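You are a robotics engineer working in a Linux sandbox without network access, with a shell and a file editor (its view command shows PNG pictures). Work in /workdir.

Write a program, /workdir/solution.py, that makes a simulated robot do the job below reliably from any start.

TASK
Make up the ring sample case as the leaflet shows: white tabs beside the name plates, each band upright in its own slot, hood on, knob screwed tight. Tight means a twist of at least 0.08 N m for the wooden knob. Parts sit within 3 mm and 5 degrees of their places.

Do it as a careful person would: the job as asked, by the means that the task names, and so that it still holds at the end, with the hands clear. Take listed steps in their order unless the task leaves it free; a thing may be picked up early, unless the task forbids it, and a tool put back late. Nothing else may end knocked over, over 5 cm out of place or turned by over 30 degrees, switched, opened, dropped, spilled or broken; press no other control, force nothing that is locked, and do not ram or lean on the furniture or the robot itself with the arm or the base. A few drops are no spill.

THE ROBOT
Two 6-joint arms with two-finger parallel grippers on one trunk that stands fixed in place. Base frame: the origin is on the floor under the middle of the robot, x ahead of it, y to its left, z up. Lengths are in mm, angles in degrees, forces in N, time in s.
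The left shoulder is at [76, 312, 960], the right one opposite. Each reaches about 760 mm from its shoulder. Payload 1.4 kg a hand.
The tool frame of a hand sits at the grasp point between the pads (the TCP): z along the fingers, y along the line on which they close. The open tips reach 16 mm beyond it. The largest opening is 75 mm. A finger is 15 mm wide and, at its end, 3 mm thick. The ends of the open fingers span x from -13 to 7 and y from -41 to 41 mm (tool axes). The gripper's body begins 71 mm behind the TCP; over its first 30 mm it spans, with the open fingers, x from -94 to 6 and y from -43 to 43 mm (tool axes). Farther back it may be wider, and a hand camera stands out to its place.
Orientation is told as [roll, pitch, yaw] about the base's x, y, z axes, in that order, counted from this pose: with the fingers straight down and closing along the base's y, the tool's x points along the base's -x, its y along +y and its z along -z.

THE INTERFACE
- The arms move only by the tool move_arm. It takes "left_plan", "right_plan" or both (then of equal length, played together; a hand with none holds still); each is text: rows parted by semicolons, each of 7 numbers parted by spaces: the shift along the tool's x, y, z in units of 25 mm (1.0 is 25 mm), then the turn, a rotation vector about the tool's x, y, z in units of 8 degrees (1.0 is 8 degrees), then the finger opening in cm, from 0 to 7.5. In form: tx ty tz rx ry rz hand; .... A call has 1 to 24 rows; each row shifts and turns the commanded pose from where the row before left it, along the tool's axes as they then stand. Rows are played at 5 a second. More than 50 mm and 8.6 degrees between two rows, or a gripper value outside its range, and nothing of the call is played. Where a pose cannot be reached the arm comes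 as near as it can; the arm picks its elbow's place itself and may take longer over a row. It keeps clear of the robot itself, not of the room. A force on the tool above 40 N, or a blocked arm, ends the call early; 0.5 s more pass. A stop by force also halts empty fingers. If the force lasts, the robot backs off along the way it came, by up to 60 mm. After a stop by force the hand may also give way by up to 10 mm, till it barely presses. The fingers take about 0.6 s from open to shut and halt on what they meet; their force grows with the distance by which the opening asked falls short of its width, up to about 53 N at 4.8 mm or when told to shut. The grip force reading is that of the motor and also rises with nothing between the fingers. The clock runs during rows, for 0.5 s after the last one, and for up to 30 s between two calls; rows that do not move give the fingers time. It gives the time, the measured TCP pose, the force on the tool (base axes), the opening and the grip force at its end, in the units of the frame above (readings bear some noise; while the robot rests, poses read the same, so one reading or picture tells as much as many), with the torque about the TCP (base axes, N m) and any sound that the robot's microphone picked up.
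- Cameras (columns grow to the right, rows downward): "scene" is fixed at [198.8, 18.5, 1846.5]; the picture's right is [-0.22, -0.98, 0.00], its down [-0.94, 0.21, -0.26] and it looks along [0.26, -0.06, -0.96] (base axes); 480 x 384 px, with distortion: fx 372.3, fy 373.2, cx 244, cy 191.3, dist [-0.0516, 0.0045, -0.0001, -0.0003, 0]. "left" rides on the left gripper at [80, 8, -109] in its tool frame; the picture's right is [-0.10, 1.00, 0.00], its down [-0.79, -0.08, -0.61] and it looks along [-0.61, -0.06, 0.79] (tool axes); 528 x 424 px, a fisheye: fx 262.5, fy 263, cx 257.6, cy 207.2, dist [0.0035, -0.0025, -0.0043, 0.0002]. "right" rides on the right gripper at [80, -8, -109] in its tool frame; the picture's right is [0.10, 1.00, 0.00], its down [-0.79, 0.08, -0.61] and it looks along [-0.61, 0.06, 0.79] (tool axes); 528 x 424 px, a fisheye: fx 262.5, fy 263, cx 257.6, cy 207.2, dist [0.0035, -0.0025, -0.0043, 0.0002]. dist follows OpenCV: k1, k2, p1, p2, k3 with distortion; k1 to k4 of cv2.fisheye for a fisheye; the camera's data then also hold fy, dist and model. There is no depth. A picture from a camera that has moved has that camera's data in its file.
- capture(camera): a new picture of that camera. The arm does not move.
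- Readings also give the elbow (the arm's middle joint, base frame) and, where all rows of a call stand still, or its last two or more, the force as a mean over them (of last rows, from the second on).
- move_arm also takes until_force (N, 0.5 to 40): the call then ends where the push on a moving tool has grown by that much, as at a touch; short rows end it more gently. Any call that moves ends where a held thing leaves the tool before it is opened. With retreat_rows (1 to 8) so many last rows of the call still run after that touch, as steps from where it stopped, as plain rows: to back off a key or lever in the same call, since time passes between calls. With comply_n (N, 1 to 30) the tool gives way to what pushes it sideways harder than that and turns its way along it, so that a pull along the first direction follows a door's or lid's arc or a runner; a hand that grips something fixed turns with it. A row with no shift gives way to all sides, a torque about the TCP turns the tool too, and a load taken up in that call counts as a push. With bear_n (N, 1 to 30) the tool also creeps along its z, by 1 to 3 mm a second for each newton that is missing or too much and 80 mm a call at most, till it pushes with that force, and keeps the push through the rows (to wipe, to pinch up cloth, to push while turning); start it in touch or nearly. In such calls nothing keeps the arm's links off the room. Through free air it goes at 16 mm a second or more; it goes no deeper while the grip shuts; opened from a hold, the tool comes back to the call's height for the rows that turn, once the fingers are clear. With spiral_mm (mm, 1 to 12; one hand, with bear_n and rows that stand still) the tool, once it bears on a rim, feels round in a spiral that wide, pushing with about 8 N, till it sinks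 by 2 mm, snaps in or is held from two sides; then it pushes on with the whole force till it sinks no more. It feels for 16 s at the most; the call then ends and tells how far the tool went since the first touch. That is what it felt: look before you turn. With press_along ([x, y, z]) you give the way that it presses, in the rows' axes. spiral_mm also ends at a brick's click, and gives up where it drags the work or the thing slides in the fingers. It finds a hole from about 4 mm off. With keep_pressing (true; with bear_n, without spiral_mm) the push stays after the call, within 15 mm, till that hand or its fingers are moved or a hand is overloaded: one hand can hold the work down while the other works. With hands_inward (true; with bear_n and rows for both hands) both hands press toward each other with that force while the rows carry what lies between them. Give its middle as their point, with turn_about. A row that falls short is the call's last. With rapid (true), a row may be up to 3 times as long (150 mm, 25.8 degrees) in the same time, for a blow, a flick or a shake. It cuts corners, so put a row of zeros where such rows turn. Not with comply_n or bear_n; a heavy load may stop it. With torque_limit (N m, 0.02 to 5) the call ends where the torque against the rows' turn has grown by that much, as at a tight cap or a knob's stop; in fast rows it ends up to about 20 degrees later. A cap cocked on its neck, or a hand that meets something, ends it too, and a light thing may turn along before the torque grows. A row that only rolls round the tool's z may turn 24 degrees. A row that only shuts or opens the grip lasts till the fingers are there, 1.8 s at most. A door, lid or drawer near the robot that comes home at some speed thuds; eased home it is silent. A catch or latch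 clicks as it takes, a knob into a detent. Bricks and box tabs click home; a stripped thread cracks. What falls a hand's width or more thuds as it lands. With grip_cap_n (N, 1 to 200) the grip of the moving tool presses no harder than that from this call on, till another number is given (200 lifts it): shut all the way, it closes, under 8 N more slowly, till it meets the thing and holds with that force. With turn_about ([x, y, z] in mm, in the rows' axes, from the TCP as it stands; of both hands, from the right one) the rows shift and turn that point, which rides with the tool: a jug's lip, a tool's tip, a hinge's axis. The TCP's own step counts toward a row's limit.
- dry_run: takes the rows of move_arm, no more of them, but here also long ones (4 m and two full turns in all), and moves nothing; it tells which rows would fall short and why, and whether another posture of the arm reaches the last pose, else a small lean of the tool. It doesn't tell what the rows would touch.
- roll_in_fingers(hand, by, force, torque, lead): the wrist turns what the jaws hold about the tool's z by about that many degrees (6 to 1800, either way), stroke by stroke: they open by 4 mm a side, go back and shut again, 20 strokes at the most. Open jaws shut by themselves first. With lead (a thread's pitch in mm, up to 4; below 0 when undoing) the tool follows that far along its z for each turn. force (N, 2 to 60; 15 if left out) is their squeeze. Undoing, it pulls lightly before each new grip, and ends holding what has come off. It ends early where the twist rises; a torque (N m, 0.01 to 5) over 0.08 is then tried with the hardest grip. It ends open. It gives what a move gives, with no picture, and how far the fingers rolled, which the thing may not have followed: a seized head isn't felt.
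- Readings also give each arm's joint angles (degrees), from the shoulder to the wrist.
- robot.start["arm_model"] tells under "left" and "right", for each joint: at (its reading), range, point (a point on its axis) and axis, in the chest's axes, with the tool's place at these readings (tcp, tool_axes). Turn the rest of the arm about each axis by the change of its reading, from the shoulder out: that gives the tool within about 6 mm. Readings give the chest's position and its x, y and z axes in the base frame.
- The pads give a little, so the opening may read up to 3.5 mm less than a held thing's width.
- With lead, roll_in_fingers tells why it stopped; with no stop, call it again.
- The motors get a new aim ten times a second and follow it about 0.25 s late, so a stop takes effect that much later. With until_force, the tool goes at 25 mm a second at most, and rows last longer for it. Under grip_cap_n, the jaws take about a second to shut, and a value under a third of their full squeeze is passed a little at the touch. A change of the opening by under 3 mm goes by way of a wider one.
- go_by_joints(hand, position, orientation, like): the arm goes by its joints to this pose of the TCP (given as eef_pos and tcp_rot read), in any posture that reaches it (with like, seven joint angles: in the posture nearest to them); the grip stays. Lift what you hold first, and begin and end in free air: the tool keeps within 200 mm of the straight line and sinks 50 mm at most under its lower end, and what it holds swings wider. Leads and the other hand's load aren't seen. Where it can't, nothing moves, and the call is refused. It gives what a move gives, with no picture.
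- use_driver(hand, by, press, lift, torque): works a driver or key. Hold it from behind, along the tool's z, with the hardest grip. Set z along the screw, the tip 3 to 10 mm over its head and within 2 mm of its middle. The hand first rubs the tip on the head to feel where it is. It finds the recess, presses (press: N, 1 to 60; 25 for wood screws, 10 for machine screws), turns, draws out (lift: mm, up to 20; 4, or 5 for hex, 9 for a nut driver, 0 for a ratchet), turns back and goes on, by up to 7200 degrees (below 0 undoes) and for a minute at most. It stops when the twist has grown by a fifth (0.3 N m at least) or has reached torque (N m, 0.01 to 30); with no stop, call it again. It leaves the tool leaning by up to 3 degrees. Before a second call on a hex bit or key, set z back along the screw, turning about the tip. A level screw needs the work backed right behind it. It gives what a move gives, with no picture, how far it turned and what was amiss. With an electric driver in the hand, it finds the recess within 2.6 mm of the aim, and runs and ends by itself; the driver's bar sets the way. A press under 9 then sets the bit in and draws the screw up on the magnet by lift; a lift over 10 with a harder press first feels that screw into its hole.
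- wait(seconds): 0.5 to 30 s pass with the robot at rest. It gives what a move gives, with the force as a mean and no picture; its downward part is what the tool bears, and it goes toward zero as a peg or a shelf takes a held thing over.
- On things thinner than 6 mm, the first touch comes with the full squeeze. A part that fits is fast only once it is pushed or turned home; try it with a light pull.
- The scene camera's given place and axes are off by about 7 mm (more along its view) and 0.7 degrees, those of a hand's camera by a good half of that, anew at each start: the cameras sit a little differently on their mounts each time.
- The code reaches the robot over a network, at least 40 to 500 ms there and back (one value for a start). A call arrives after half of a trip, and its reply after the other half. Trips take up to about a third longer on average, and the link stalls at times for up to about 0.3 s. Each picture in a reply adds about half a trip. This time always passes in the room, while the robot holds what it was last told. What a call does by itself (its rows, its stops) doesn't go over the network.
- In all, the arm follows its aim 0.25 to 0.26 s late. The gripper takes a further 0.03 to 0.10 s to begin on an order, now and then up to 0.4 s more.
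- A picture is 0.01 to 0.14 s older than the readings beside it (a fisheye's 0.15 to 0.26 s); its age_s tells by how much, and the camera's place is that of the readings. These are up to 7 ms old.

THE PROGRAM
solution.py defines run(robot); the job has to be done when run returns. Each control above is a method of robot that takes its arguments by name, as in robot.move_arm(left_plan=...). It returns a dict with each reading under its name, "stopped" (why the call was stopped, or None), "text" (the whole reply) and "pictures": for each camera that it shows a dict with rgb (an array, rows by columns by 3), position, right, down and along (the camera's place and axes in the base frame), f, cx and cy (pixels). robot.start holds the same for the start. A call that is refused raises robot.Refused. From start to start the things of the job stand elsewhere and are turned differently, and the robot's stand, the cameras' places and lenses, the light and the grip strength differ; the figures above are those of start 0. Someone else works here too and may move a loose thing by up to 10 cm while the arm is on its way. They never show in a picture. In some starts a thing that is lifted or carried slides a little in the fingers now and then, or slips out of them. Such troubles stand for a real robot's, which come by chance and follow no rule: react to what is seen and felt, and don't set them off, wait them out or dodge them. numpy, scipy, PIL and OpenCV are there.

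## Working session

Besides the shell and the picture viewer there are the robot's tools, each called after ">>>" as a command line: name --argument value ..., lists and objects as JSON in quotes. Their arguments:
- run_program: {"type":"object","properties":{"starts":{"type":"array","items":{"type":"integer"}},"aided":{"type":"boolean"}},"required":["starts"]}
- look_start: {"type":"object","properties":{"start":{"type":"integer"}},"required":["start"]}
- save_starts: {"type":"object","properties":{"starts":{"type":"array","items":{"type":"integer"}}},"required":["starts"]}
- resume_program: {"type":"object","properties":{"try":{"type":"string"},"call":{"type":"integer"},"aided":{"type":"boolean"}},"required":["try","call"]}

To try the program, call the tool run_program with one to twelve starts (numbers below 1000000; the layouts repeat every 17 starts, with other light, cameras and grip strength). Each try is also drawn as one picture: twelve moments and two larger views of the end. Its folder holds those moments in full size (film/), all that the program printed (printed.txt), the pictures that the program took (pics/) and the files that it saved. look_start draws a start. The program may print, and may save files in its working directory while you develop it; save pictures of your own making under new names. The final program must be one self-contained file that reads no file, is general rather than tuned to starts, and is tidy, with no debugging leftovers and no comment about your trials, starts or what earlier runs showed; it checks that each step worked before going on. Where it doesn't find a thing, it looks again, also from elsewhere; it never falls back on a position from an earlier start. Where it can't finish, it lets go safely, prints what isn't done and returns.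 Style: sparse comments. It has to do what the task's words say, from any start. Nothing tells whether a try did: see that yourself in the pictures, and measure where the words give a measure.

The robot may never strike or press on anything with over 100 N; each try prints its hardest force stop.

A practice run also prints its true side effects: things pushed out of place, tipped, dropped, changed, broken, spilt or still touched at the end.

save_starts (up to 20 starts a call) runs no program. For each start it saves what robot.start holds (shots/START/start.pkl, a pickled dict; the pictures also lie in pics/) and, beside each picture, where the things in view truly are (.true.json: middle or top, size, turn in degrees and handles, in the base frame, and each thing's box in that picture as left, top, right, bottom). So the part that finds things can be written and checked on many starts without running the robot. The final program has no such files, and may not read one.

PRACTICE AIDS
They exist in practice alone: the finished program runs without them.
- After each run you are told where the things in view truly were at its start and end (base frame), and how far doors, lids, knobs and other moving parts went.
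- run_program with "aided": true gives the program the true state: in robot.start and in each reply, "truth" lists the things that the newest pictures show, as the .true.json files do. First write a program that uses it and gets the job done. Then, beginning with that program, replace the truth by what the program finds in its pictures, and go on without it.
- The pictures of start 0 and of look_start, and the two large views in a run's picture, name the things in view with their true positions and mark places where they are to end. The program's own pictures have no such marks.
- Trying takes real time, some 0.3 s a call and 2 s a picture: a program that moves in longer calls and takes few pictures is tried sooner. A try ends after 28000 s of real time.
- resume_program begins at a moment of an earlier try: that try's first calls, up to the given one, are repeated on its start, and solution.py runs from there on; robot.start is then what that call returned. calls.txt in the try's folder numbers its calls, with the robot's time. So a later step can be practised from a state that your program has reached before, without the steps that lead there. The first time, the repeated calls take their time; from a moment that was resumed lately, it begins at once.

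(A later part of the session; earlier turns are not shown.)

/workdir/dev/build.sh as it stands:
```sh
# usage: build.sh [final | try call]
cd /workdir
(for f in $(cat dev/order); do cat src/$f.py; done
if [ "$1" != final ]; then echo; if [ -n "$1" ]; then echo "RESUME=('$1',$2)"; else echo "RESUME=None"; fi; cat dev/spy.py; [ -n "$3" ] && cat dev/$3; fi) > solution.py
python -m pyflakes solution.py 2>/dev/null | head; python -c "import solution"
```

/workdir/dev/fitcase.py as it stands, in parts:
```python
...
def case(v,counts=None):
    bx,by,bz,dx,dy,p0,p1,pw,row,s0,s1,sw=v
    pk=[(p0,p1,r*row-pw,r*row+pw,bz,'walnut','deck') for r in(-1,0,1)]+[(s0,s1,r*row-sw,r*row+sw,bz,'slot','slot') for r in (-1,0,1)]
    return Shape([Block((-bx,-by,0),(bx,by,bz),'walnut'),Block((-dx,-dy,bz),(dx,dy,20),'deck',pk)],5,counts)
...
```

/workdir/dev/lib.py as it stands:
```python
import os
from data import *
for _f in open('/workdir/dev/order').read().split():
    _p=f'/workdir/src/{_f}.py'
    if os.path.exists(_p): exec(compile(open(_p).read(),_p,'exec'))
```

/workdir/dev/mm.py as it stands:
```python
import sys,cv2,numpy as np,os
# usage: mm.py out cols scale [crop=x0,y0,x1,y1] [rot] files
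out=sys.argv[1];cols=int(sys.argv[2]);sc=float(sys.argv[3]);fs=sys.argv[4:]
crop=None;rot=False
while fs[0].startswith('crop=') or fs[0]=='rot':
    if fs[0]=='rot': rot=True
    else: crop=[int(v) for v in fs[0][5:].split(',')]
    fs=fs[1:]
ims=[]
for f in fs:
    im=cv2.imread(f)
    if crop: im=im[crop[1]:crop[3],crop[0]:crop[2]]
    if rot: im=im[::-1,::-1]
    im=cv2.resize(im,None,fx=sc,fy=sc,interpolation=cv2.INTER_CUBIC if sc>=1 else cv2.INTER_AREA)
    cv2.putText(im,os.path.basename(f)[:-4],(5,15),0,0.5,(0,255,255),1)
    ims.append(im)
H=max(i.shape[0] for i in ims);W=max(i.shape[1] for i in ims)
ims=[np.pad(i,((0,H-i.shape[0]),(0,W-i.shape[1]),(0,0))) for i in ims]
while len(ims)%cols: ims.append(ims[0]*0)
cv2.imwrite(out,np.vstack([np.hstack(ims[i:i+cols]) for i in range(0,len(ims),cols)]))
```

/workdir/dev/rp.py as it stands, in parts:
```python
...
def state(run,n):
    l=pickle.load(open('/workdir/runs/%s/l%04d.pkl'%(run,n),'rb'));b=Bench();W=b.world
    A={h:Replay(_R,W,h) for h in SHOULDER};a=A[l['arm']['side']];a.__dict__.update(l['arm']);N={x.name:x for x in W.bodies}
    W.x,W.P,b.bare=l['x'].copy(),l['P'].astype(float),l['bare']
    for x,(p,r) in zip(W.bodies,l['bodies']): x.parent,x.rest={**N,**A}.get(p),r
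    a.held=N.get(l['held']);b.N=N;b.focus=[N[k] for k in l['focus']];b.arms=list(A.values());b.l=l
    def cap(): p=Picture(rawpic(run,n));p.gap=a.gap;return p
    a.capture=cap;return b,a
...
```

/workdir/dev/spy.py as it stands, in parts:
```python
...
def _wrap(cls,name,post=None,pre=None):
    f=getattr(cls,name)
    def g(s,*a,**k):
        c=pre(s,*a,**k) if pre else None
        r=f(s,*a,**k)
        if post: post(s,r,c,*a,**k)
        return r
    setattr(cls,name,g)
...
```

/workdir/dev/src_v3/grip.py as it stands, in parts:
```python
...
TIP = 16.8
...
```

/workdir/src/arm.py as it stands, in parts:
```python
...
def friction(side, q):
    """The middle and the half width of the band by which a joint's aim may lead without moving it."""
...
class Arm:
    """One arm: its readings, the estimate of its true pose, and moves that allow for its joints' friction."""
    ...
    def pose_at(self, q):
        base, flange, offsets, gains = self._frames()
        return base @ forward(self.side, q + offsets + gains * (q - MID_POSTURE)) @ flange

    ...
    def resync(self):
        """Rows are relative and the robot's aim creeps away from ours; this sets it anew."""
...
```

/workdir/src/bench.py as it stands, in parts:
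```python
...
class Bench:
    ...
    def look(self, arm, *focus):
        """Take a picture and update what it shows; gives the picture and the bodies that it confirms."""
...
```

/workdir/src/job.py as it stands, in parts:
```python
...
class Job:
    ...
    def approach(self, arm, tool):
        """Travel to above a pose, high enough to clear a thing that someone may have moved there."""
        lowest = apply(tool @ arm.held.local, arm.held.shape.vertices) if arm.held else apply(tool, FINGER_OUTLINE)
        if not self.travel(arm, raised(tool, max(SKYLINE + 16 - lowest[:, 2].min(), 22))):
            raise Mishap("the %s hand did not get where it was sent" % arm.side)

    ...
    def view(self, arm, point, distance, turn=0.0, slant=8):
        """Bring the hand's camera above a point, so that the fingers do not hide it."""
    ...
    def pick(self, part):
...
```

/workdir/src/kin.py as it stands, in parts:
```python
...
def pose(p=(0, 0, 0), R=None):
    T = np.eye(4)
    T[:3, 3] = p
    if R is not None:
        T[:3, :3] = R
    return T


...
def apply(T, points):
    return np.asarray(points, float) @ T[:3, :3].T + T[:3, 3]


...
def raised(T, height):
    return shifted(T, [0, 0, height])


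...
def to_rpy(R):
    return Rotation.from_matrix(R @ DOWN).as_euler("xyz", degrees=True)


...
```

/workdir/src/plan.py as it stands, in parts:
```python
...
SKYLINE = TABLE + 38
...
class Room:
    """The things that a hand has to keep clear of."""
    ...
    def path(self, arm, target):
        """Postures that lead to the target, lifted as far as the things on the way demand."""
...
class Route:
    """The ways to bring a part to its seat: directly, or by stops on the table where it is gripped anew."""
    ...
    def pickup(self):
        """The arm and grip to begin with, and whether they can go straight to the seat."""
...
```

View /workdir/runs/022_start86/film.png

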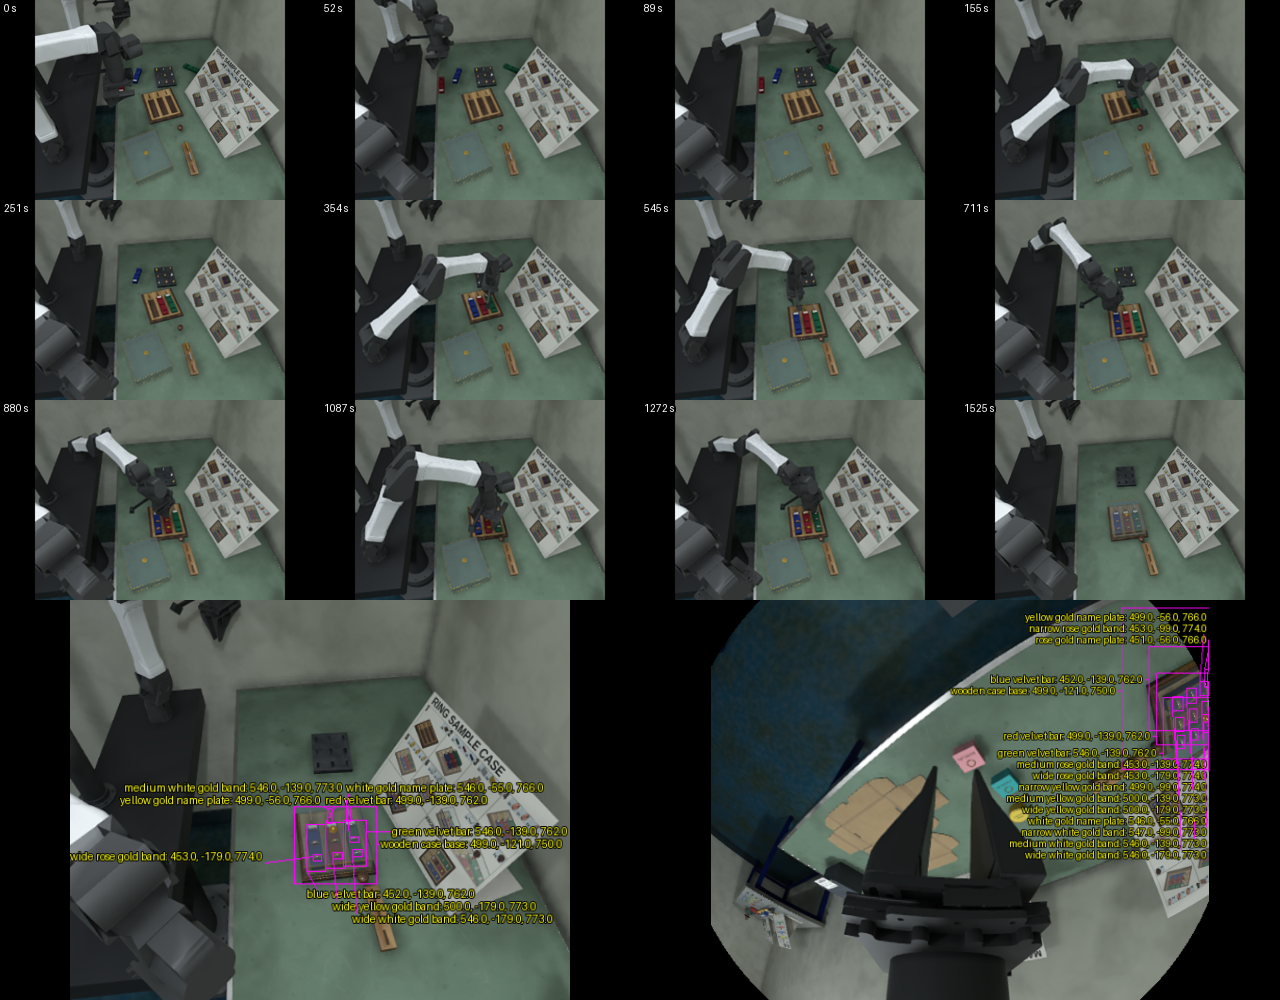

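```bash
cd /workdir; sed -n '/===== yellow gold plate/,/===== rose gold plate/p' runs/022_start86/out.txt | grep look | cut -c1-150 | tail -3; sed -n '/===== inspect/,$p' runs/022_start86/out.txt | cut -c1-190 | grep -v enc; cd runs/022_start86; python ../../dev/mm.py ../../dev/a.png 2 0.6 o0266.jpg o0509.jpg
```

```text
 look 235 r corr [ 0.5 -0.1  0.6] base:0.69 gbar:0.60 rbar:0.61 bbar:0.61 held [ 0.   0.2  0.4 -0.  -0.9  0.1] gap 3.4
 look 238 r corr [-2.1  2.6  0.7] base:0.50 gbar:0.56 rbar:0.54 bbar:0.64 held [ 0.   0.2  0.4 -0.  -0.9  0.1] gap 3.4
 look 242 r corr [-0.   0.1  0.6] base:0.66 gbar:0.62 rbar:0.61 bbar:0.62 yplate:0.71
===== inspect
 look 694 r corr [-0.4  0.6  1.2] base:0.51 gbar:0.27 rbar:0.52 bbar:0.44 wplate:0.25 yplate:0.55 rplate:0.30 wrband:0.50 mrband:0.47 nrband:0.47 wyband:0.40 myband:0.27 nyband:0.39 wwband:0
     rel [ 0.8  1.5  0.8 -1.2 -0.  -0.5]
 look 697 r corr [-0.2 -0.4 -0.1] base:0.75 gbar:0.13 rbar:0.18 bbar:0.37 wplate:0.51 rplate:0.62 wyband:0.72 myband:0.80 nyband:0.19 wwband:0.76
     rel [ 0.3  0.6  1.1 -0.1  0.   0.1]
 look 700 r corr [ 0.3 -0.1  0.8] base:0.62 gbar:0.33 rbar:0.38 bbar:0.34 strip:0.53 nyband:0.21
     rel [ 0.1  0.3  0.9 -0.1  0.  -0.4]
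===== green bar call 700 t 1338 cpu 106
 look 701 r corr [0. 0. 0.] base:0.61 gbar:0.32 rbar:0.36 bbar:0.34 strip:0.48
     rel [ 0.5 -0.8  0.4  0.   0.2 -0. ]
 look 704 r corr [0.2 0.6 0.6] base:0.66 rbar:0.46 bbar:0.43
 look 708 r corr [ 0.4 -0.   0.9] base:0.57 rbar:0.56 bbar:0.61 hood:0.65
   pose 2 [ 554.7 -135.8  761.3] up [0. 0. 1.] clarity 0.75 SEAT
   seek knob False 0.23 [0.42] [ 559.7 -230.9]
 look 711 r corr [-0.1  0.3  0.1] base:0.47 rbar:0.43 bbar:0.40 strip:0.56 knob:0.14
   pose 3 [ 554.3 -137.1  760.8] up [0. 0. 1.] clarity 0.70 SEAT
===== narrow yellow gold band call 711 t 1338 cpu 116
 look 712 r corr [-0.1  0.   0.1] base:0.58 gbar:0.34 rbar:0.46 bbar:0.44 strip:0.55 nyband:0.33
     rel [ 0.4  0.3  0.8  0.1 -0.  -0.3]
 look 715 r corr [0.1 0.  0.2] base:0.79 gbar:0.18 rbar:0.48 bbar:0.25
 look 719 r corr [ 0.6 -0.   1.2] base:0.46 gbar:0.60 rbar:0.72 bbar:0.67 hood:0.66
   pose 2 [505.9 -97.9 774.8] up [-0.8 -0.   0.6] clarity 0.48 SEAT
 look 723 r corr [ 0.3 -0.   0.7] base:0.77 gbar:0.11 rbar:0.43 bbar:0.26
   pose 3 [505.9 -98.  774.8] up [-0.8 -0.   0.6] clarity 0.43 SEAT
===== hood call 723 t 1338 cpu 124
  plan right w 6 direct at [ 387.1 -327.4  768.5] rpy [  0.   -0.  -63.4] lean -21.7 room 49.2 cpu 0
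 look 727 r corr [ 0.7 -0.4 -0.8] base:0.63 gbar:0.62 rbar:0.60 bbar:0.73 hood:0.75 strip:0.69
 look 730 r corr [ 0.5  0.4 -0.5] base:0.55 rbar:0.54 bbar:0.69 hood:0.67 strip:0.68
   grip 4.5 56.9 q [-11.   29.3 110.   43.1   0.1 -53.8]
 look 736 r corr [ 0.3 -0.6  0.8] base:0.41 gbar:0.71 rbar:0.62 bbar:0.72 hood:0.87 held [-0.1  0.1  0.6  0.2  0.1  0. ] gap 4.5
   settle True 8 [ 1.   2.5  6.2  0.2 -0.6  0.1] -> [ 0.3  1.8 -0.3 -0.1 -0.3 -0. ]
 look 746 r corr [0.2 0.5 0.7] base:0.45 gbar:0.77 rbar:0.48 bbar:0.63 hood:0.82 held [-1.4  0.1  0.5  0.4  1.5 -0. ] gap 4.5
     rel [-0.4 -0.3 11.9 -0.   1.6  0.1]
   settle False 8 [ 0.2  1.4 -1.9 -1.6 -0.  -0.1] -> [ 0.1  0.5  0.9 -1.6 -0.1  0.1]
 look 757 r corr [ 0.   0.2 -0.1] base:0.41 gbar:0.80 rbar:0.55 bbar:0.64 hood:0.50 held [-1.5  0.3  0.8  0.6  1.6  0. ] gap 4.7
     rel [ 0.8 -2.2  2.4 -0.2  0.5  0. ]
   # 759 move_arm ['the right tool went since the first touch: [-0.9, -0.4, -0.3]']
 look 760 r corr [-0.7  1.7  0.3] base:0.42 gbar:0.82 rbar:0.60 bbar:0.66 hood:0.52 held [ 1.2 -0.6  1.1  0.1 -1.7  0. ] gap 4.7
     rel [ 1.7 -0.3  2.6  2.5 -0.9  0.5]
 look 764 r corr [ 0.6 -0.4  0.6] base:0.47 gbar:0.77 rbar:0.64 bbar:0.72 hood:0.76
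     rel [ 1.2 -1.4  2.1  1.  -0.2  0.3]
===== knob call 764 t 1338 cpu 128
Stopped: no hand can take the knob to its place. Not done: knob.
END 765 cpu 146
```

View /workdir/dev/a.png

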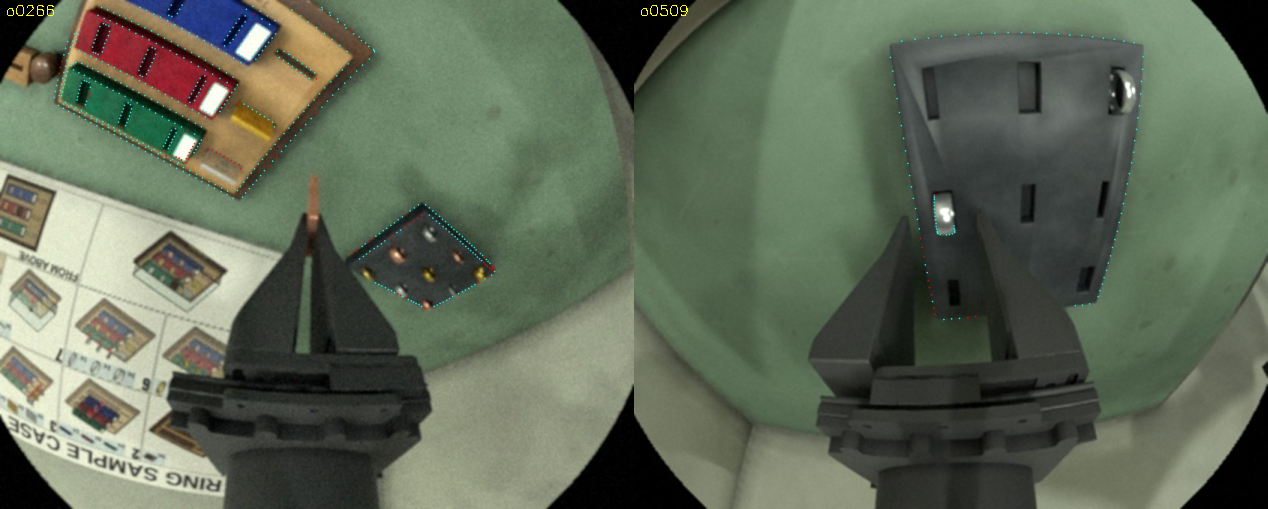

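```bash
cd /workdir/runs/022_start86; ls | grep -v -E "^[lo][0-9]|^ck"; sed -n '240,248p' calls.txt | cut -c1-200; ls pics | wc -l; ls film; cat > ../../dev/q1.py <<'E'
from rp import *
run,n0,n1=sys.argv[1],int(sys.argv[2]),int(sys.argv[3])
b,a=state(run,n0);b1,a1=state(run,n1)
print(a.pose[:3,3],to_rpy(a.pose[:3,:3]),a.q)
P=Room(b,a.held).path(a,a1.pose)
for q in P: T=a.pose_at(q);print(apply(T,[0,0,TIP]),to_rpy(T[:3,:3]),q)
E
cd ../../dev; python q1.py 022_start86 242 246
```

```text
calls.txt
film
film.png
out.txt
pics
printed.txt
solution.py
240 464.7 s move_arm
241 467.5 s move_arm
242 467.8 s capture
243 473.8 s move_arm
244 477.3 s move_arm
245 478.3 s go_by_joints
246 478.6 s capture
247 481.7 s move_arm
248 484.0 s move_arm
306
00_0s.png
01_52s.png
02_89s.png
03_155s.png
04_251s.png
05_354s.png
06_545s.png
07_711s.png
08_880s.png
09_1087s.png
10_1272s.png
11_1525s.png
[482.9  32.2 786.8] [ -0.4 -30.3  99.8] [33.3 62.4 54.8 50.5 28.5 61.4]
[481.6  40.6 802.3] [ -0.4 -30.3  99.8] [33.3 60.7 51.4 55.7 28.4 61.4]
[489.8   8.4 803.6] [  4.4 -26.8  84.1] [30.6 59.4 53.  56.  24.9 50. ]
[498.  -23.9 804.8] [  7.6 -22.7  69.1] [27.7 58.7 53.7 56.7 21.4 39. ]
[506.1 -56.2 796.2] [  9.3 -18.6  54.6] [24.5 58.8 55.3 55.9 18.  28.2]
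[514.  -88.7 797.6] [  9.7 -14.8  40.4] [21.2 58.6 55.2 57.1 14.6 17.6]
[ 521.8 -121.2  799. ] [  9.1 -11.5  26.4] [17.7 58.6 54.8 58.4 11.3  7.2]
[ 529.5 -153.7  800.5] [ 7.7 -8.9 12.4] [14.1 58.8 54.  59.9  7.9 -3.2]
[ 537.1 -186.3  802.1] [ 5.8 -7.3 -1.7] [ 10.5  59.2  52.9  61.5   4.5 -13.6]
[ 544.5 -218.9  803.7] [  3.7  -6.8 -15.8] [  7.   59.8  51.4  63.2   1.2 -24. ]
[ 551.9 -251.5  805.3] [  1.7  -7.2 -29.8] [  3.6  60.6  49.4  65.2  -2.3 -34.5]
[ 559.  -284.   797.1] [  0.1  -8.6 -43.9] [  0.3  62.   48.3  65.6  -5.7 -45.2]
[ 566.1 -316.5  798.9] [ -0.8 -10.8 -57.9] [ -2.7  63.6  44.7  68.4  -9.1 -56.1]
[ 573.1 -349.   800.7] [ -0.8 -13.6 -71.9] [ -5.5  66.   39.5  72.1 -12.6 -67.3]
[ 579.9 -381.4  802.6] [  0.6 -16.7 -86.1] [ -8.   69.2  32.8  76.3 -16.1 -78.8]
[ 579.9 -381.4  792.6] [  0.3 -16.6 -86. ] [ -8.   69.8  33.7  75.  -16.  -78.8]
```

```bash
cd /workdir/runs/022_start86; grep -c capture calls.txt; ls pics | head -4; sed -n '/===== rose gold plate/,/Trying/p' out.txt | cut -c1-200| head -4; python ../../dev/mm.py ../../dev/a.png 2 0.6 o0242.jpg o0246.jpg
```

```text
150
000_left.json
000_left.png
000_right.json
000_right.png
===== rose gold plate call 242 t 311 cpu 35
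  plan right w 4 direct at [ 580.2 -375.1  760. ] rpy [  0.  -15.  -86.2] lean -0.9 room 5.9 cpu 0
 look 246 r corr [-0.6  1.3 -0.5] hood:0.05 strip:0.51 rplate:0.49
 look 249 r corr [-0.1 -0.7 -0. ] hood:0.04 strip:0.55 rplate:0.42
```

View /workdir/dev/a.png

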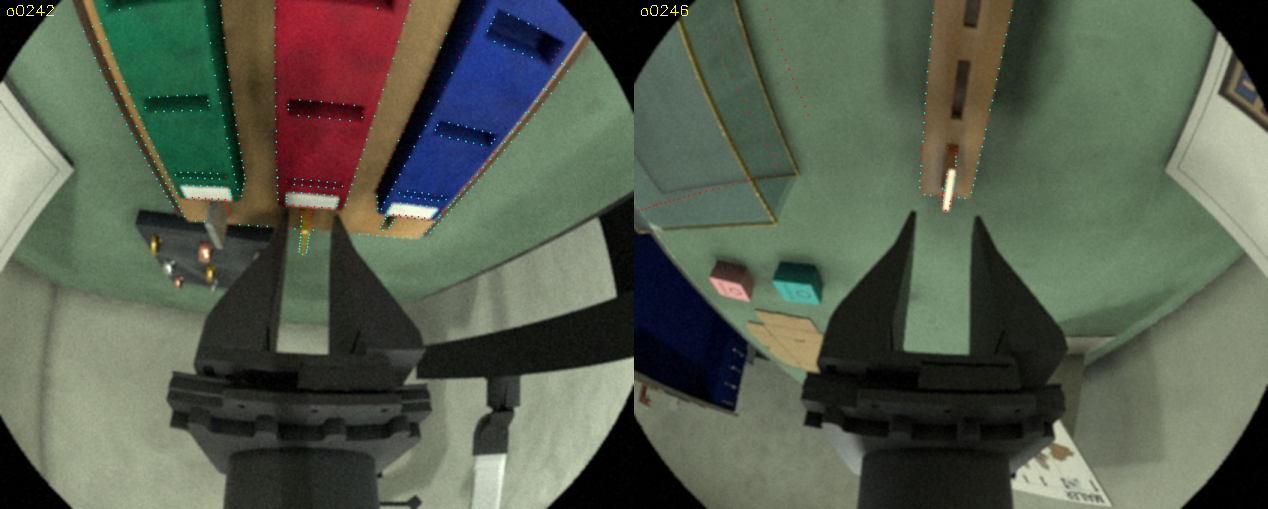

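```bash
cd /workdir; cat > dev/x_hi.py <<'E'

def _work(s):
    arm=s.arms[1] if s.arms[1].side=='right' else s.arms[0]
    part=s.todo[0]
    _,grip,_=Route(s.bench,s.arms,part).pickup()
    global SKYLINE
    SKYLINE+=HI
    arm.opening=28
    s.approach(arm,raised(part.pose@grip.tool,10))
    s.bench.look(arm,part)
    s.view(arm,s.bench.case.middle,300)
    s.bench.look(arm)
Job.work=_work
Job.withdraw=lambda s:0
HI=40
E
sh dev/build.sh 022_start86 242 x_hi.py
```

```text
(no output)
```

>>> resume_program --try "022_start86" --call 242

```text
start 86: the program ran to its end; ended at 487 s after 8 calls; force stops 0; side effects: none; picture: runs/023_start86/film.png
truly, at the start (base frame, mm): wooden case base middle [486.0, -14.0, 750.0], turned -80.0 degrees; blue velvet bar middle [372.0, 229.0, 750.0], turned 73.0 degrees; rose gold name plate middle [571.0, -374.0, 760.0], turned -86.0 degrees; wide rose gold band middle [536.0, 143.0, 756.0], turned -89.0 degrees; red velvet bar middle [279.0, 161.0, 750.0], turned 90.0 degrees; yellow gold name plate middle [565.0, -278.0, 760.0], turned -86.0 degrees; wide yellow gold band middle [492.0, 258.0, 756.0], turned -89.0 degrees; green velvet bar middle [714.0, 243.0, 750.0], turned 136.0 degrees; white gold name plate middle [568.0, -326.0, 760.0], turned -86.0 degrees; medium white gold band middle [494.0, 142.0, 756.0], turned -89.0 degrees; wide white gold band middle [577.0, 201.0, 756.0], turned -89.0 degrees; clear hood middle [388.0, -296.0, 768.0], turned -74.0 degrees; wooden knob middle [556.0, -173.0, 752.0], turned 130.0 degrees; slotted strip middle [568.0, -326.0, 747.0], turned -86.0 degrees; black drying rack middle [535.0, 201.0, 747.0], turned -89.0 degrees
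truly, at the end (base frame, mm): wooden case base middle [486.0, -14.0, 750.0], turned -80.0 degrees; blue velvet bar middle [443.0, -41.0, 762.0], turned -80.0 degrees; rose gold name plate middle [571.0, -374.0, 760.0], turned -86.0 degrees; narrow rose gold band middle [493.0, 200.0, 756.0], turned -89.0 degrees; wide rose gold band middle [536.0, 143.0, 756.0], turned -89.0 degrees; red velvet bar middle [489.0, -33.0, 762.0], turned -80.0 degrees; yellow gold name plate middle [476.0, 50.0, 766.0], turned 100.0 degrees; medium yellow gold band middle [535.0, 201.0, 756.0], turned -89.0 degrees; wide yellow gold band middle [492.0, 258.0, 756.0], turned -89.0 degrees; green velvet bar middle [535.0, -26.0, 762.0], turned -80.0 degrees; white gold name plate middle [522.0, 59.0, 766.0], turned 99.0 degrees; medium white gold band middle [494.0, 142.0, 756.0], turned -89.0 degrees; clear hood middle [388.0, -296.0, 768.0], turned -74.0 degrees; wooden knob middle [556.0, -173.0, 752.0], turned 130.0 degrees; black drying rack middle [535.0, 201.0, 747.0], turned -89.0 degrees; leaflet middle [765.0, -120.0, 873.0], turned -78.0 degrees
truly, parts that move: mailer left inner wall turns from 90 (shut) to 0 (open) degrees: 0 at the start, 0 to 0 on the way, 0 at the end
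```

```bash
cd /workdir; cat > dev/x_hi.py <<'E'

def _work(s):
    arm=s.arms[1] if s.arms[1].side=='right' else s.arms[0]
    part=s.todo[0]
    _,grip,_=Route(s.bench,s.arms,part).pickup()
    global SKYLINE
    SKYLINE+=HI
    arm.opening=28
    f=Arm.rows
    def rows(a,aims):
        for x in aims: print(x,apply(a.pose_at(x),[0,0,TIP]))
        return f(a,aims)
    Arm.rows=rows
    _wrap(Arm,'read',lambda a,r,c,rep:print('read',a.q,apply(a.pose,[0,0,TIP]),rep['right_contact_force']))
    s.approach(arm,raised(part.pose@grip.tool,10))
    s.bench.look(arm,part)
Job.work=_work
Job.withdraw=lambda s:0
HI=3
E
sh dev/build.sh 022_start86 242 x_hi.py
```

```text
(no output)
```

>>> resume_program --try "022_start86" --call 242

```text
start 86: the program ran to its end; ended at 478 s after 4 calls; force stops 0; side effects: none; picture: runs/024_start86/film.png
truly, at the start (base frame, mm): wooden case base middle [486.0, -14.0, 750.0], turned -80.0 degrees; blue velvet bar middle [372.0, 229.0, 750.0], turned 73.0 degrees; rose gold name plate middle [571.0, -374.0, 760.0], turned -86.0 degrees; wide rose gold band middle [536.0, 143.0, 756.0], turned -89.0 degrees; red velvet bar middle [279.0, 161.0, 750.0], turned 90.0 degrees; yellow gold name plate middle [565.0, -278.0, 760.0], turned -86.0 degrees; wide yellow gold band middle [492.0, 258.0, 756.0], turned -89.0 degrees; green velvet bar middle [714.0, 243.0, 750.0], turned 136.0 degrees; white gold name plate middle [568.0, -326.0, 760.0], turned -86.0 degrees; medium white gold band middle [494.0, 142.0, 756.0], turned -89.0 degrees; wide white gold band middle [577.0, 201.0, 756.0], turned -89.0 degrees; clear hood middle [388.0, -296.0, 768.0], turned -74.0 degrees; wooden knob middle [556.0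, -173.0, 752.0], turned 130.0 degrees; slotted strip middle [568.0, -326.0, 747.0], turned -86.0 degrees; black drying rack middle [535.0, 201.0, 747.0], turned -89.0 degrees
truly, at the end (base frame, mm): wooden case base middle [496.0, -102.0, 750.0], turned -87.0 degrees; blue velvet bar middle [450.0, -124.0, 762.0], turned -87.0 degrees; rose gold name plate middle [571.0, -374.0, 760.0], turned -86.0 degrees; narrow rose gold band middle [493.0, 200.0, 756.0], turned -89.0 degrees; medium rose gold band middle [576.0, 259.0, 756.0], turned -89.0 degrees; wide rose gold band middle [536.0, 143.0, 756.0], turned -89.0 degrees; red velvet bar middle [497.0, -121.0, 762.0], turned -87.0 degrees; yellow gold name plate middle [494.0, -38.0, 766.0], turned 93.0 degrees; narrow yellow gold band middle [578.0, 143.0, 756.0], turned -89.0 degrees; medium yellow gold band middle [535.0, 201.0, 756.0], turned -89.0 degrees; wide yellow gold band middle [492.0, 258.0, 756.0], turned -89.0 degrees; green velvet bar middle [543.0, -120.0, 762.0], turned -87.0 degrees; white gold name plate middle [541.0, -35.0, 766.0], turned 93.0 degrees; narrow white gold band middle [534.0, 259.0, 756.0], turned -89.0 degrees; medium white gold band middle [494.0, 142.0, 756.0], turned -89.0 degrees; wide white gold band middle [577.0, 201.0, 756.0], turned -89.0 degrees
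```

```bash
cd /workdir; cat runs/024_start86/out.txt | head -48
```

```text
  plan right w 4 direct at [ 580.2 -375.1  760. ] rpy [  0.  -15.  -86.2] lean -0.9 room 5.9 cpu 0
[33.1 60.4 53.6 51.1 28.6 61.6] [490.3  45.3 797.8]
[33.1 58.6 50.2 56.5 27.  57.7] [488.6  39.9 826.5]
[32.3 58.3 51.4 56.6 26.  54.7] [488.   28.1 821.7]
[31.5 58.  52.7 56.7 25.  51.7] [487.1  16.3 817.2]
[30.2 57.5 53.3 57.1 23.3 46.1] [490.3   0.6 818. ]
[28.7 57.1 53.6 57.5 21.6 40.6] [494.4 -15.2 818.7]
[27.2 56.8 53.9 58.  20.  35.1] [497.8 -30.8 819.6]
[25.7 56.6 54.  58.6 18.3 29.7] [501.8 -46.7 820.3]
[24.1 56.5 54.  59.2 16.7 24.4] [505.4 -62.3 821.2]
[22.4 56.4 52.  59.9 15.  19. ] [517.7 -74.7 830.6]
[20.7 56.4 51.9 59.2 13.4 13.8] [527.  -88.5 831.8]
[19.9 58.3 53.  58.8 12.6 11.1] [522.1 -99.4 810.2]
[19.  60.2 54.1 58.5 11.8  8.5] [ 516.2 -110.4  789.2]
[17.3 60.4 54.6 59.6 10.2  3.3] [ 514.  -128.1  785.4]
[15.5 60.5 52.3 60.9  8.6 -1.9] [ 524.9 -141.7  794. ]
[13.7 60.6 51.9 61.7  6.9 -7.1] [ 528.6 -157.7  794.9]
[ 11.9  60.8  51.3  62.5   5.3 -12.3] [ 532.5 -173.7  795.8]
[ 10.1  61.   50.7  63.4   3.7 -17.5] [ 536.1 -189.8  796.7]
[  8.4  61.3  50.   64.3   2.  -22.8] [ 540.  -205.8  797.6]
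[  6.6  61.6  49.2  65.3   0.4 -28. ] [ 543.3 -222.   798.5]
[  4.9  62.   48.2  66.3  -1.3 -33.3] [ 547.1 -238.   799.4]
[  3.2  62.3  47.1  66.8  -2.9 -38.7] [ 553.  -254.2  800.1]
[  1.6  63.   46.6  67.   -4.6 -44. ] [ 556.6 -270.3  796. ]
[ -0.1  63.7  46.1  68.   -6.2 -49.5] [ 556.7 -286.8  792. ]
read [ -0.1  61.7  49.6  66.   -9.1 -47. ] [ 552.6 -297.   794.5] [-10.9, -0.5, -0.1]
[ -1.6  64.5  44.3  69.4  -7.9 -54.9] [ 559.9 -302.6  792.8]
[ -3.1  65.3  42.5  71.1  -9.6 -60.5] [ 562.  -319.   793.7]
[ -4.5  66.5  39.9  73.  -11.3 -66.1] [ 565.6 -335.   794.6]
[ -5.9  67.7  37.3  74.8 -12.9 -71.8] [ 568.8 -351.5  795.6]
[ -7.1  69.   34.4  76.6 -14.6 -77.5] [ 572.4 -367.5  796.5]
[ -8.4  70.4  31.6  76.2 -14.8 -79.4] [ 582.7 -380.6  797.5]
[ -8.   71.5  32.5  75.5 -14.5 -79.2] [ 579.  -375.4  783.2]
[ -8.   71.5  32.5  75.5 -14.5 -79.2] [ 579.  -375.4  783.2]
[ -8.   71.5  32.5  75.5 -14.5 -79.2] [ 579.  -375.4  783.2]
[ -8.   71.5  32.5  75.5 -14.5 -79.2] [ 579.  -375.4  783.2]
[ -8.   70.3  32.5  75.8 -14.5 -79.2] [ 581.4 -375.8  794.2]
read [ -8.1  69.   36.2  73.9 -17.9 -78.7] [ 574.9 -389.1  789.9] [-5.6, 0.7, -1.4]
read [ -8.   69.6  33.9  74.9 -16.1 -78.8] [ 580.4 -381.9  794.9] [-7.3, 1.4, -1.4]
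 look 246 r corr [-0.7  1.  -0.7] hood:0.04 strip:0.53 rplate:0.54
END 246 cpu 2
```

```bash
cd /workdir; cat > dev/x_hi.py <<'E'

def _work(s):
    arm=s.arms[1] if s.arms[1].side=='right' else s.arms[0]
    part=s.todo[0]
    _,grip,_=Route(s.bench,s.arms,part).pickup()
    arm.opening=28
    f=Arm.play
    def play(a,aims,**k):
        for i,j in ((0,2),(2,5),(5,9),(9,14),(14,18)):
            f(a,aims[i:j],**k);s.bench.look(a,s.bench.case);print(s.bench.case.middle)
    Arm.play=play
    _wrap(Arm,'read',lambda a,r,c,rep:print('read',a.aim,a.q,apply(a.pose,[0,0,TIP]),rep['right_contact_force']))
    print(arm.aim,arm.q)
    Arm.resync=lambda a:1/0
    s.approach(arm,raised(part.pose@grip.tool,10))
Job.work=_work
Job.withdraw=lambda s:0
E
sh dev/build.sh 022_start86 242 x_hi.py
```

```text
(no output)
```

>>> resume_program --try "022_start86" --call 242

```text
start 86: the program ran to its end; ended at 485 s after 10 calls; force stops 0; side effects: none; picture: runs/025_start86/film.png
truly, at the start (base frame, mm): wooden case base middle [486.0, -14.0, 750.0], turned -80.0 degrees; blue velvet bar middle [372.0, 229.0, 750.0], turned 73.0 degrees; rose gold name plate middle [571.0, -374.0, 760.0], turned -86.0 degrees; wide rose gold band middle [536.0, 143.0, 756.0], turned -89.0 degrees; red velvet bar middle [279.0, 161.0, 750.0], turned 90.0 degrees; yellow gold name plate middle [565.0, -278.0, 760.0], turned -86.0 degrees; wide yellow gold band middle [492.0, 258.0, 756.0], turned -89.0 degrees; green velvet bar middle [714.0, 243.0, 750.0], turned 136.0 degrees; white gold name plate middle [568.0, -326.0, 760.0], turned -86.0 degrees; medium white gold band middle [494.0, 142.0, 756.0], turned -89.0 degrees; wide white gold band middle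 [577.0, 201.0, 756.0], turned -89.0 degrees; clear hood middle [388.0, -296.0, 768.0], turned -74.0 degrees; wooden knob middle [556.0, -173.0, 752.0], turned 130.0 degrees; slotted strip middle [568.0, -326.0, 747.0], turned -86.0 degrees; black drying rack middle [535.0, 201.0, 747.0], turned -89.0 degrees
truly, at the end (base frame, mm): wooden case base middle [497.0, -108.0, 750.0], turned -88.0 degrees; blue velvet bar middle [451.0, -129.0, 762.0], turned -88.0 degrees; rose gold name plate middle [571.0, -374.0, 760.0], turned -86.0 degrees; narrow rose gold band middle [493.0, 200.0, 756.0], turned -89.0 degrees; medium rose gold band middle [576.0, 259.0, 756.0], turned -89.0 degrees; wide rose gold band middle [536.0, 143.0, 756.0], turned -89.0 degrees; red velvet bar middle [497.0, -127.0, 762.0], turned -88.0 degrees; yellow gold name plate middle [495.0, -43.0, 766.0], turned 92.0 degrees; narrow yellow gold band middle [578.0, 143.0, 756.0], turned -89.0 degrees; medium yellow gold band middle [535.0, 201.0, 756.0], turned -89.0 degrees; wide yellow gold band middle [492.0, 258.0, 756.0], turned -89.0 degrees; green velvet bar middle [544.0, -126.0, 762.0], turned -88.0 degrees; white gold name plate middle [542.0, -41.0, 766.0], turned 92.0 degrees; narrow white gold band middle [534.0, 259.0, 756.0], turned -89.0 degrees; medium white gold band middle [494.0, 142.0, 756.0], turned -89.0 degrees; wide white gold band middle [577.0, 201.0, 756.0], turned -89.0 degrees
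```

```bash
cd /workdir; cat runs/025_start86/out.txt | head -18
```

```text
  plan right w 4 direct at [ 580.2 -375.1  760. ] rpy [  0.  -15.  -86.2] lean -0.9 room 5.9 cpu 0
[33.2 59.8 53.4 51.2 30.7 61.4] [33.3 62.4 54.8 50.5 28.5 61.4]
read [33.1 58.6 50.2 56.5 27.  57.7] [33.3 62.5 52.1 53.9 25.9 59.6] [482.2  35.8 781.2] [-0.3, 0.8, -2.2]
 look 244 r corr [ 1.  -1.5 -0.1] base:0.70 gbar:0.60 rbar:0.15 bbar:0.67
[492.5 -12.3 750. ]
read [28.7 57.2 53.6 57.5 21.6 40.6] [30.1 60.2 53.9 53.9 22.9 43.2] [491.5   1.9 791.3] [8.2, 6.9, 0.1]
   seek base True 0.37 [0.55, 0.24] [496.5 -48.3]
 look 246 r corr [0.  0.1 0.4] base:0.78 gbar:0.67 rbar:0.07 bbar:0.65
[497.4 -47.2 750. ]
read [22.4 57.  53.4 57.9 15.  19. ] [24.  60.1 54.6 54.4 16.7 20.1] [510.5 -56.5 788.3] [2.1, 4.3, -2.2]
   seek base False 0.30 [0.48, 0.23] [ 505.4 -103.2]
 look 248 r corr [0. 0. 0.] base:0.05 gbar:0.07 rbar:0.04 bbar:0.06 knob:0.05
[497.4 -47.2 750. ]
read [13.7 60.8 51.9 61.5  6.9 -7.1] [13.8 60.3 54.3 59.8  4.2 -5. ] [ 527.6 -166.3  786.9] [-2.1, -0.9, 0.6]
   seek base True 0.44 [0.65, 0.24] [ 501.4 -107.3]
 look 250 r corr [-0.5 -0.9  0. ] base:0.66 gbar:0.50 rbar:0.71 bbar:0.72 strip:0.55
[ 503.1 -108.4  750. ]
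read [  6.6  61.8  49.2  65.1   0.4 -28. ] [  6.7  60.9  51.4  63.8  -2.5 -25.8] [ 540.5 -230.8  794.4] [-10.1, -2.1, 0.3]
```

```bash
cd /workdir/runs/025_start86; python ../../dev/mm.py ../../dev/a.png 2 0.6 o0244.jpg o0246.jpg ../022_start86/o0235.jpg ../022_start86/o0238.jpg; sed -n '/===== yellow gold plate/,/===== rose gold plate/p' ../022_start86/out.txt | cut -c1-170 | tail -13
```

```text
   settle True 6 [-2.7  2.2 -0.8  0.2  0.2  0.5] -> [ 0.3  1.2 -0.2 -0.3 -0.4 -0. ]
 look 232 r corr [-0.1  0.2 -0.6] base:0.72 gbar:0.60 rbar:0.64 bbar:0.63 held [ 0.   0.1  0.3 -0.  -0.6  0. ] gap 3.4
     rel [ 0.7 -0.7 10.7 -0.3  0.4  0. ]
     enc0 [ 0.4 -0.2 10.8 -0.1  0.5  0. ]
     enc1 [ 0.6 -1.3  7.5 -0.4  0.3 -0.1]
 look 235 r corr [ 0.5 -0.1  0.6] base:0.69 gbar:0.60 rbar:0.61 bbar:0.61 held [ 0.   0.2  0.4 -0.  -0.9  0.1] gap 3.4
     rel [ 0.9 -0.8  8.2 -0.3  0.5 -0.1]
   # 237 move_arm ['the right tool went since the first touch: [0.0, -0.3, 0.0]']
 look 238 r corr [-2.1  2.6  0.7] base:0.50 gbar:0.56 rbar:0.54 bbar:0.64 held [ 0.   0.2  0.4 -0.  -0.9  0.1] gap 3.4
     rel [-2.3  0.8  0.7  1.3  4.7  0.8]
 look 242 r corr [-0.   0.1  0.6] base:0.66 gbar:0.62 rbar:0.61 bbar:0.62 yplate:0.71
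     rel [-0.1  0.4  0.2 -0.4  1.1  0.5]
===== rose gold plate call 242 t 311 cpu 35
```

View /workdir/dev/a.png

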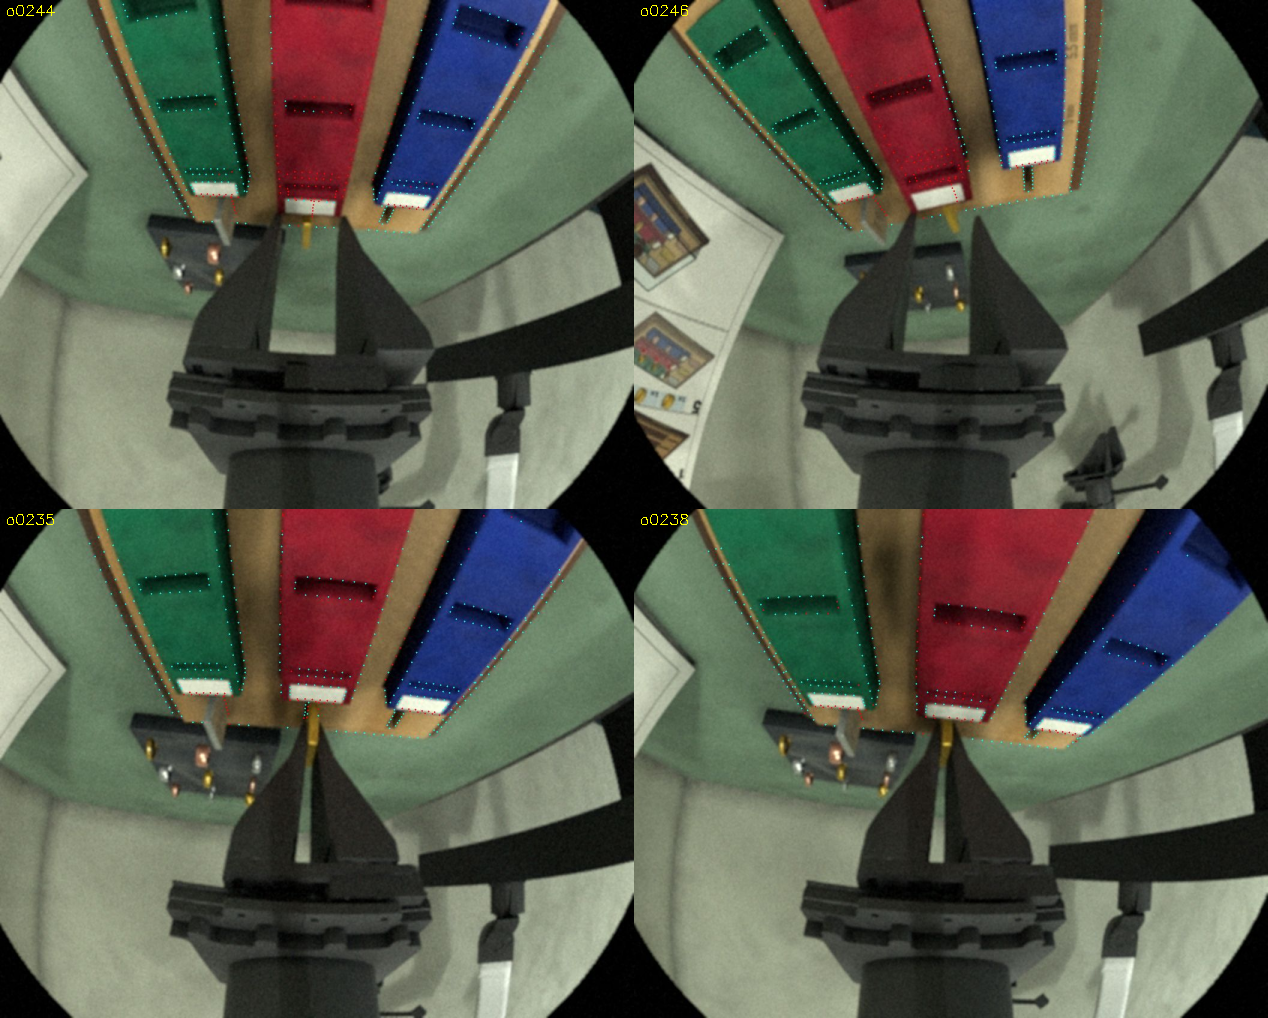

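```bash
cd /workdir; sed -n 85,150p src/kin.py; cat > dev/x_hi.py <<'E'

def _work(s):
    def rd(a,r,c,rep):
        m,b=friction(a.side,a.q)
        print('read',np.round(a.q,2).tolist(),'aim-q-mid',np.round(a.aim-a.q-m,2).tolist(),apply(a.pose,[0,0,TIP]),rep[a.side+'_contact_force'])
    _wrap(Arm,'read',rd)
    _wrap(Arm,'nudge',None,lambda a,st:print('nudge',np.round(st,2).tolist()))
    _wrap(Arm,'drive',None,lambda a,p,**k:print('drive',np.round(p[-1]-a.links,2).tolist(),np.round(friction(a.side,a.q)[1],2).tolist()))
    def fing(a,*x,**k):
        a.resync();1/0
    Arm.fingers=fing
    s.pick(s.todo[0])
Job.work=_work
Job.withdraw=lambda s:0
E
sh dev/build.sh 022_start95 43 x_hi.py
```

```text
DOWN = np.diag([-1.0, 1.0, -1.0])
UP = np.array([0.0, 0.0, 1.0])


def from_rpy(rpy):
    return rz(rpy[2]) @ ry(rpy[1]) @ rx(rpy[0]) @ DOWN


def to_rpy(R):
    return Rotation.from_matrix(R @ DOWN).as_euler("xyz", degrees=True)


# -------------------------------------------------------------- kinematics
# Joint vectors here have the same sense on both arms: slew, shoulder, elbow,
# wrist pitch, wrist lean, wrist roll.

SHOULDER = {"left": np.array([60.0, 300.0, 960.0]), "right": np.array([60.0, -300.0, 960.0])}
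JOINT_SIGN = {"left": np.array([-1, 1, 1, 1, 1, 1]), "right": np.array([1, 1, 1, 1, -1, -1])}
JOINT_ZERO = np.array([0, 0, 0, 0, 90, 0])
Q_MIN = np.array([-140.0, -80, 15, -85, -85, -116])
Q_MAX = np.array([140.0, 115, 170, 85, 85, 116])
UPPER_ARM, FOREARM, WRIST, STRETCH = 264.0, float(np.hypot(245, 60)), 74.0, 510.0
FOREARM_BEND = float(np.degrees(np.arctan2(60, 245)))
WRIST_TO_TCP = np.array([-44.0, 0.0, -166.3])


def chain(side, q):
    """Tool pose, and a point on the axis and the axis of each joint."""
    R0 = rz(q[0])
    p1 = SHOULDER[side] + 20 * R0[:, 0]
    p2 = p1 + UPPER_ARM * (R0 @ ry(q[1]))[:, 2]
    p3 = p2 + FOREARM * (R0 @ ry(q[1] + q[2] - FOREARM_BEND))[:, 2]
    R3 = R0 @ ry(q[1] + q[2] + q[3] - 180)
    p4 = p3 - WRIST * R3[:, 2]
    R5 = R3 @ rx(q[4]) @ rz(q[5])
    points = np.array([SHOULDER[side], p1, p2, p3, p4, p4])
    axes = np.array([UP, R0[:, 1], R0[:, 1], R0[:, 1], R3[:, 0], R5[:, 2]])
    return pose(p4 + R5 @ WRIST_TO_TCP, R5 @ DOWN), points, axes


def forward(side, q):
    return chain(side, q)[0]


def inverse(side, T):
    """Elbow-up joint vectors of tool poses, and about how many degrees of outward lean each lacks."""
    R5 = T[..., :3, :3] @ DOWN
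    x, y, z = np.moveaxis(T[..., :3, 3] - R5 @ WRIST_TO_TCP - SHOULDER[side], -1, 0)
    slew = np.arctan2(y, x)
    c, s = np.cos(slew)[..., None], np.sin(slew)[..., None]
    ahead, across = c * R5[..., 0, :] + s * R5[..., 1, :], c * R5[..., 1, :] - s * R5[..., 0, :]
    pitch, roll = np.arctan2(ahead[..., 2], R5[..., 2, 2]), np.arctan2(across[..., 0], across[..., 1])
    r, h = np.hypot(x, y) - 20 + WRIST * np.sin(pitch), z + WRIST * np.cos(pitch)
    bend = np.arccos(np.clip((r * r + h * h - UPPER_ARM ** 2 - FOREARM ** 2) / (2 * UPPER_ARM * FOREARM), -1, 0.99))
    shoulder = np.arctan2(r, h) - np.arctan2(FOREARM * np.sin(bend), UPPER_ARM + FOREARM * np.cos(bend))
    elbow = bend + np.radians(FOREARM_BEND)
    q = np.degrees(np.stack([slew, shoulder, elbow, pitch + np.pi - shoulder - elbow,
                             np.arcsin(np.clip(-across[..., 2], -1, 1)), roll], -1))
    return q, np.maximum((np.hypot(r, h) - STRETCH) / 4.4, (q[..., 3] - Q_MAX[3]) / 2)
```

>>> resume_program --try "022_start95" --call 43

```text
start 95: the program ran to its end; ended at 106 s after 20 calls; force stops 0; side effects: none; picture: runs/026_start95/film.png
truly, at the start (base frame, mm): wooden case base middle [408.0, -3.0, 750.0], turned 162.0 degrees; blue velvet bar middle [361.0, 175.0, 750.0], turned 172.0 degrees; rose gold name plate middle [608.0, -277.0, 760.0], turned -92.0 degrees; medium rose gold band middle [589.0, 315.0, 756.0], turned -86.0 degrees; wide rose gold band middle [555.0, 197.0, 756.0], turned -86.0 degrees; red velvet bar middle [326.0, 300.0, 750.0], turned 57.0 degrees; yellow gold name plate middle [612.0, -181.0, 760.0], turned -92.0 degrees; medium yellow gold band middle [551.0, 255.0, 756.0], turned -86.0 degrees; wide yellow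 gold band middle [505.0, 310.0, 756.0], turned -86.0 degrees; green velvet bar middle [567.0, -65.0, 750.0], turned 94.0 degrees; white gold name plate middle [610.0, -229.0, 760.0], turned -92.0 degrees; medium white gold band middle [513.0, 194.0, 756.0], turned -86.0 degrees; wide white gold band middle [593.0, 258.0, 756.0], turned -86.0 degrees; clear hood middle [380.0, -282.0, 768.0], turned -107.0 degrees; wooden knob middle [523.0, -214.0, 752.0], turned -154.0 degrees; slotted strip middle [610.0, -229.0, 747.0], turned -92.0 degrees
truly, at the end (base frame, mm): wooden case base middle [408.0, -3.0, 750.0], turned 162.0 degrees; blue velvet bar middle [361.0, 175.0, 750.0], turned 172.0 degrees; rose gold name plate middle [608.0, -277.0, 760.0], turned -92.0 degrees; narrow rose gold band middle [509.0, 252.0, 756.0], turned -86.0 degrees; medium rose gold band middle [589.0, 315.0, 756.0], turned -86.0 degrees; wide rose gold band middle [555.0, 197.0, 756.0], turned -86.0 degrees; red velvet bar middle [326.0, 300.0, 750.0], turned 57.0 degrees; yellow gold name plate middle [612.0, -181.0, 760.0], turned -92.0 degrees; narrow yellow gold band middle [597.0, 200.0, 756.0], turned -86.0 degrees; medium yellow gold band middle [551.0, 255.0, 756.0], turned -86.0 degrees; wide yellow gold band middle [505.0, 310.0, 756.0], turned -86.0 degrees; green velvet bar middle [567.0, -65.0, 750.0], turned 94.0 degrees; white gold name plate middle [610.0, -229.0, 760.0], turned -92.0 degrees; narrow white gold band middle [547.0, 313.0, 756.0], turned -86.0 degrees; medium white gold band middle [513.0, 194.0, 756.0], turned -86.0 degrees; wide white gold band middle [593.0, 258.0, 756.0], turned -86.0 degrees
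```

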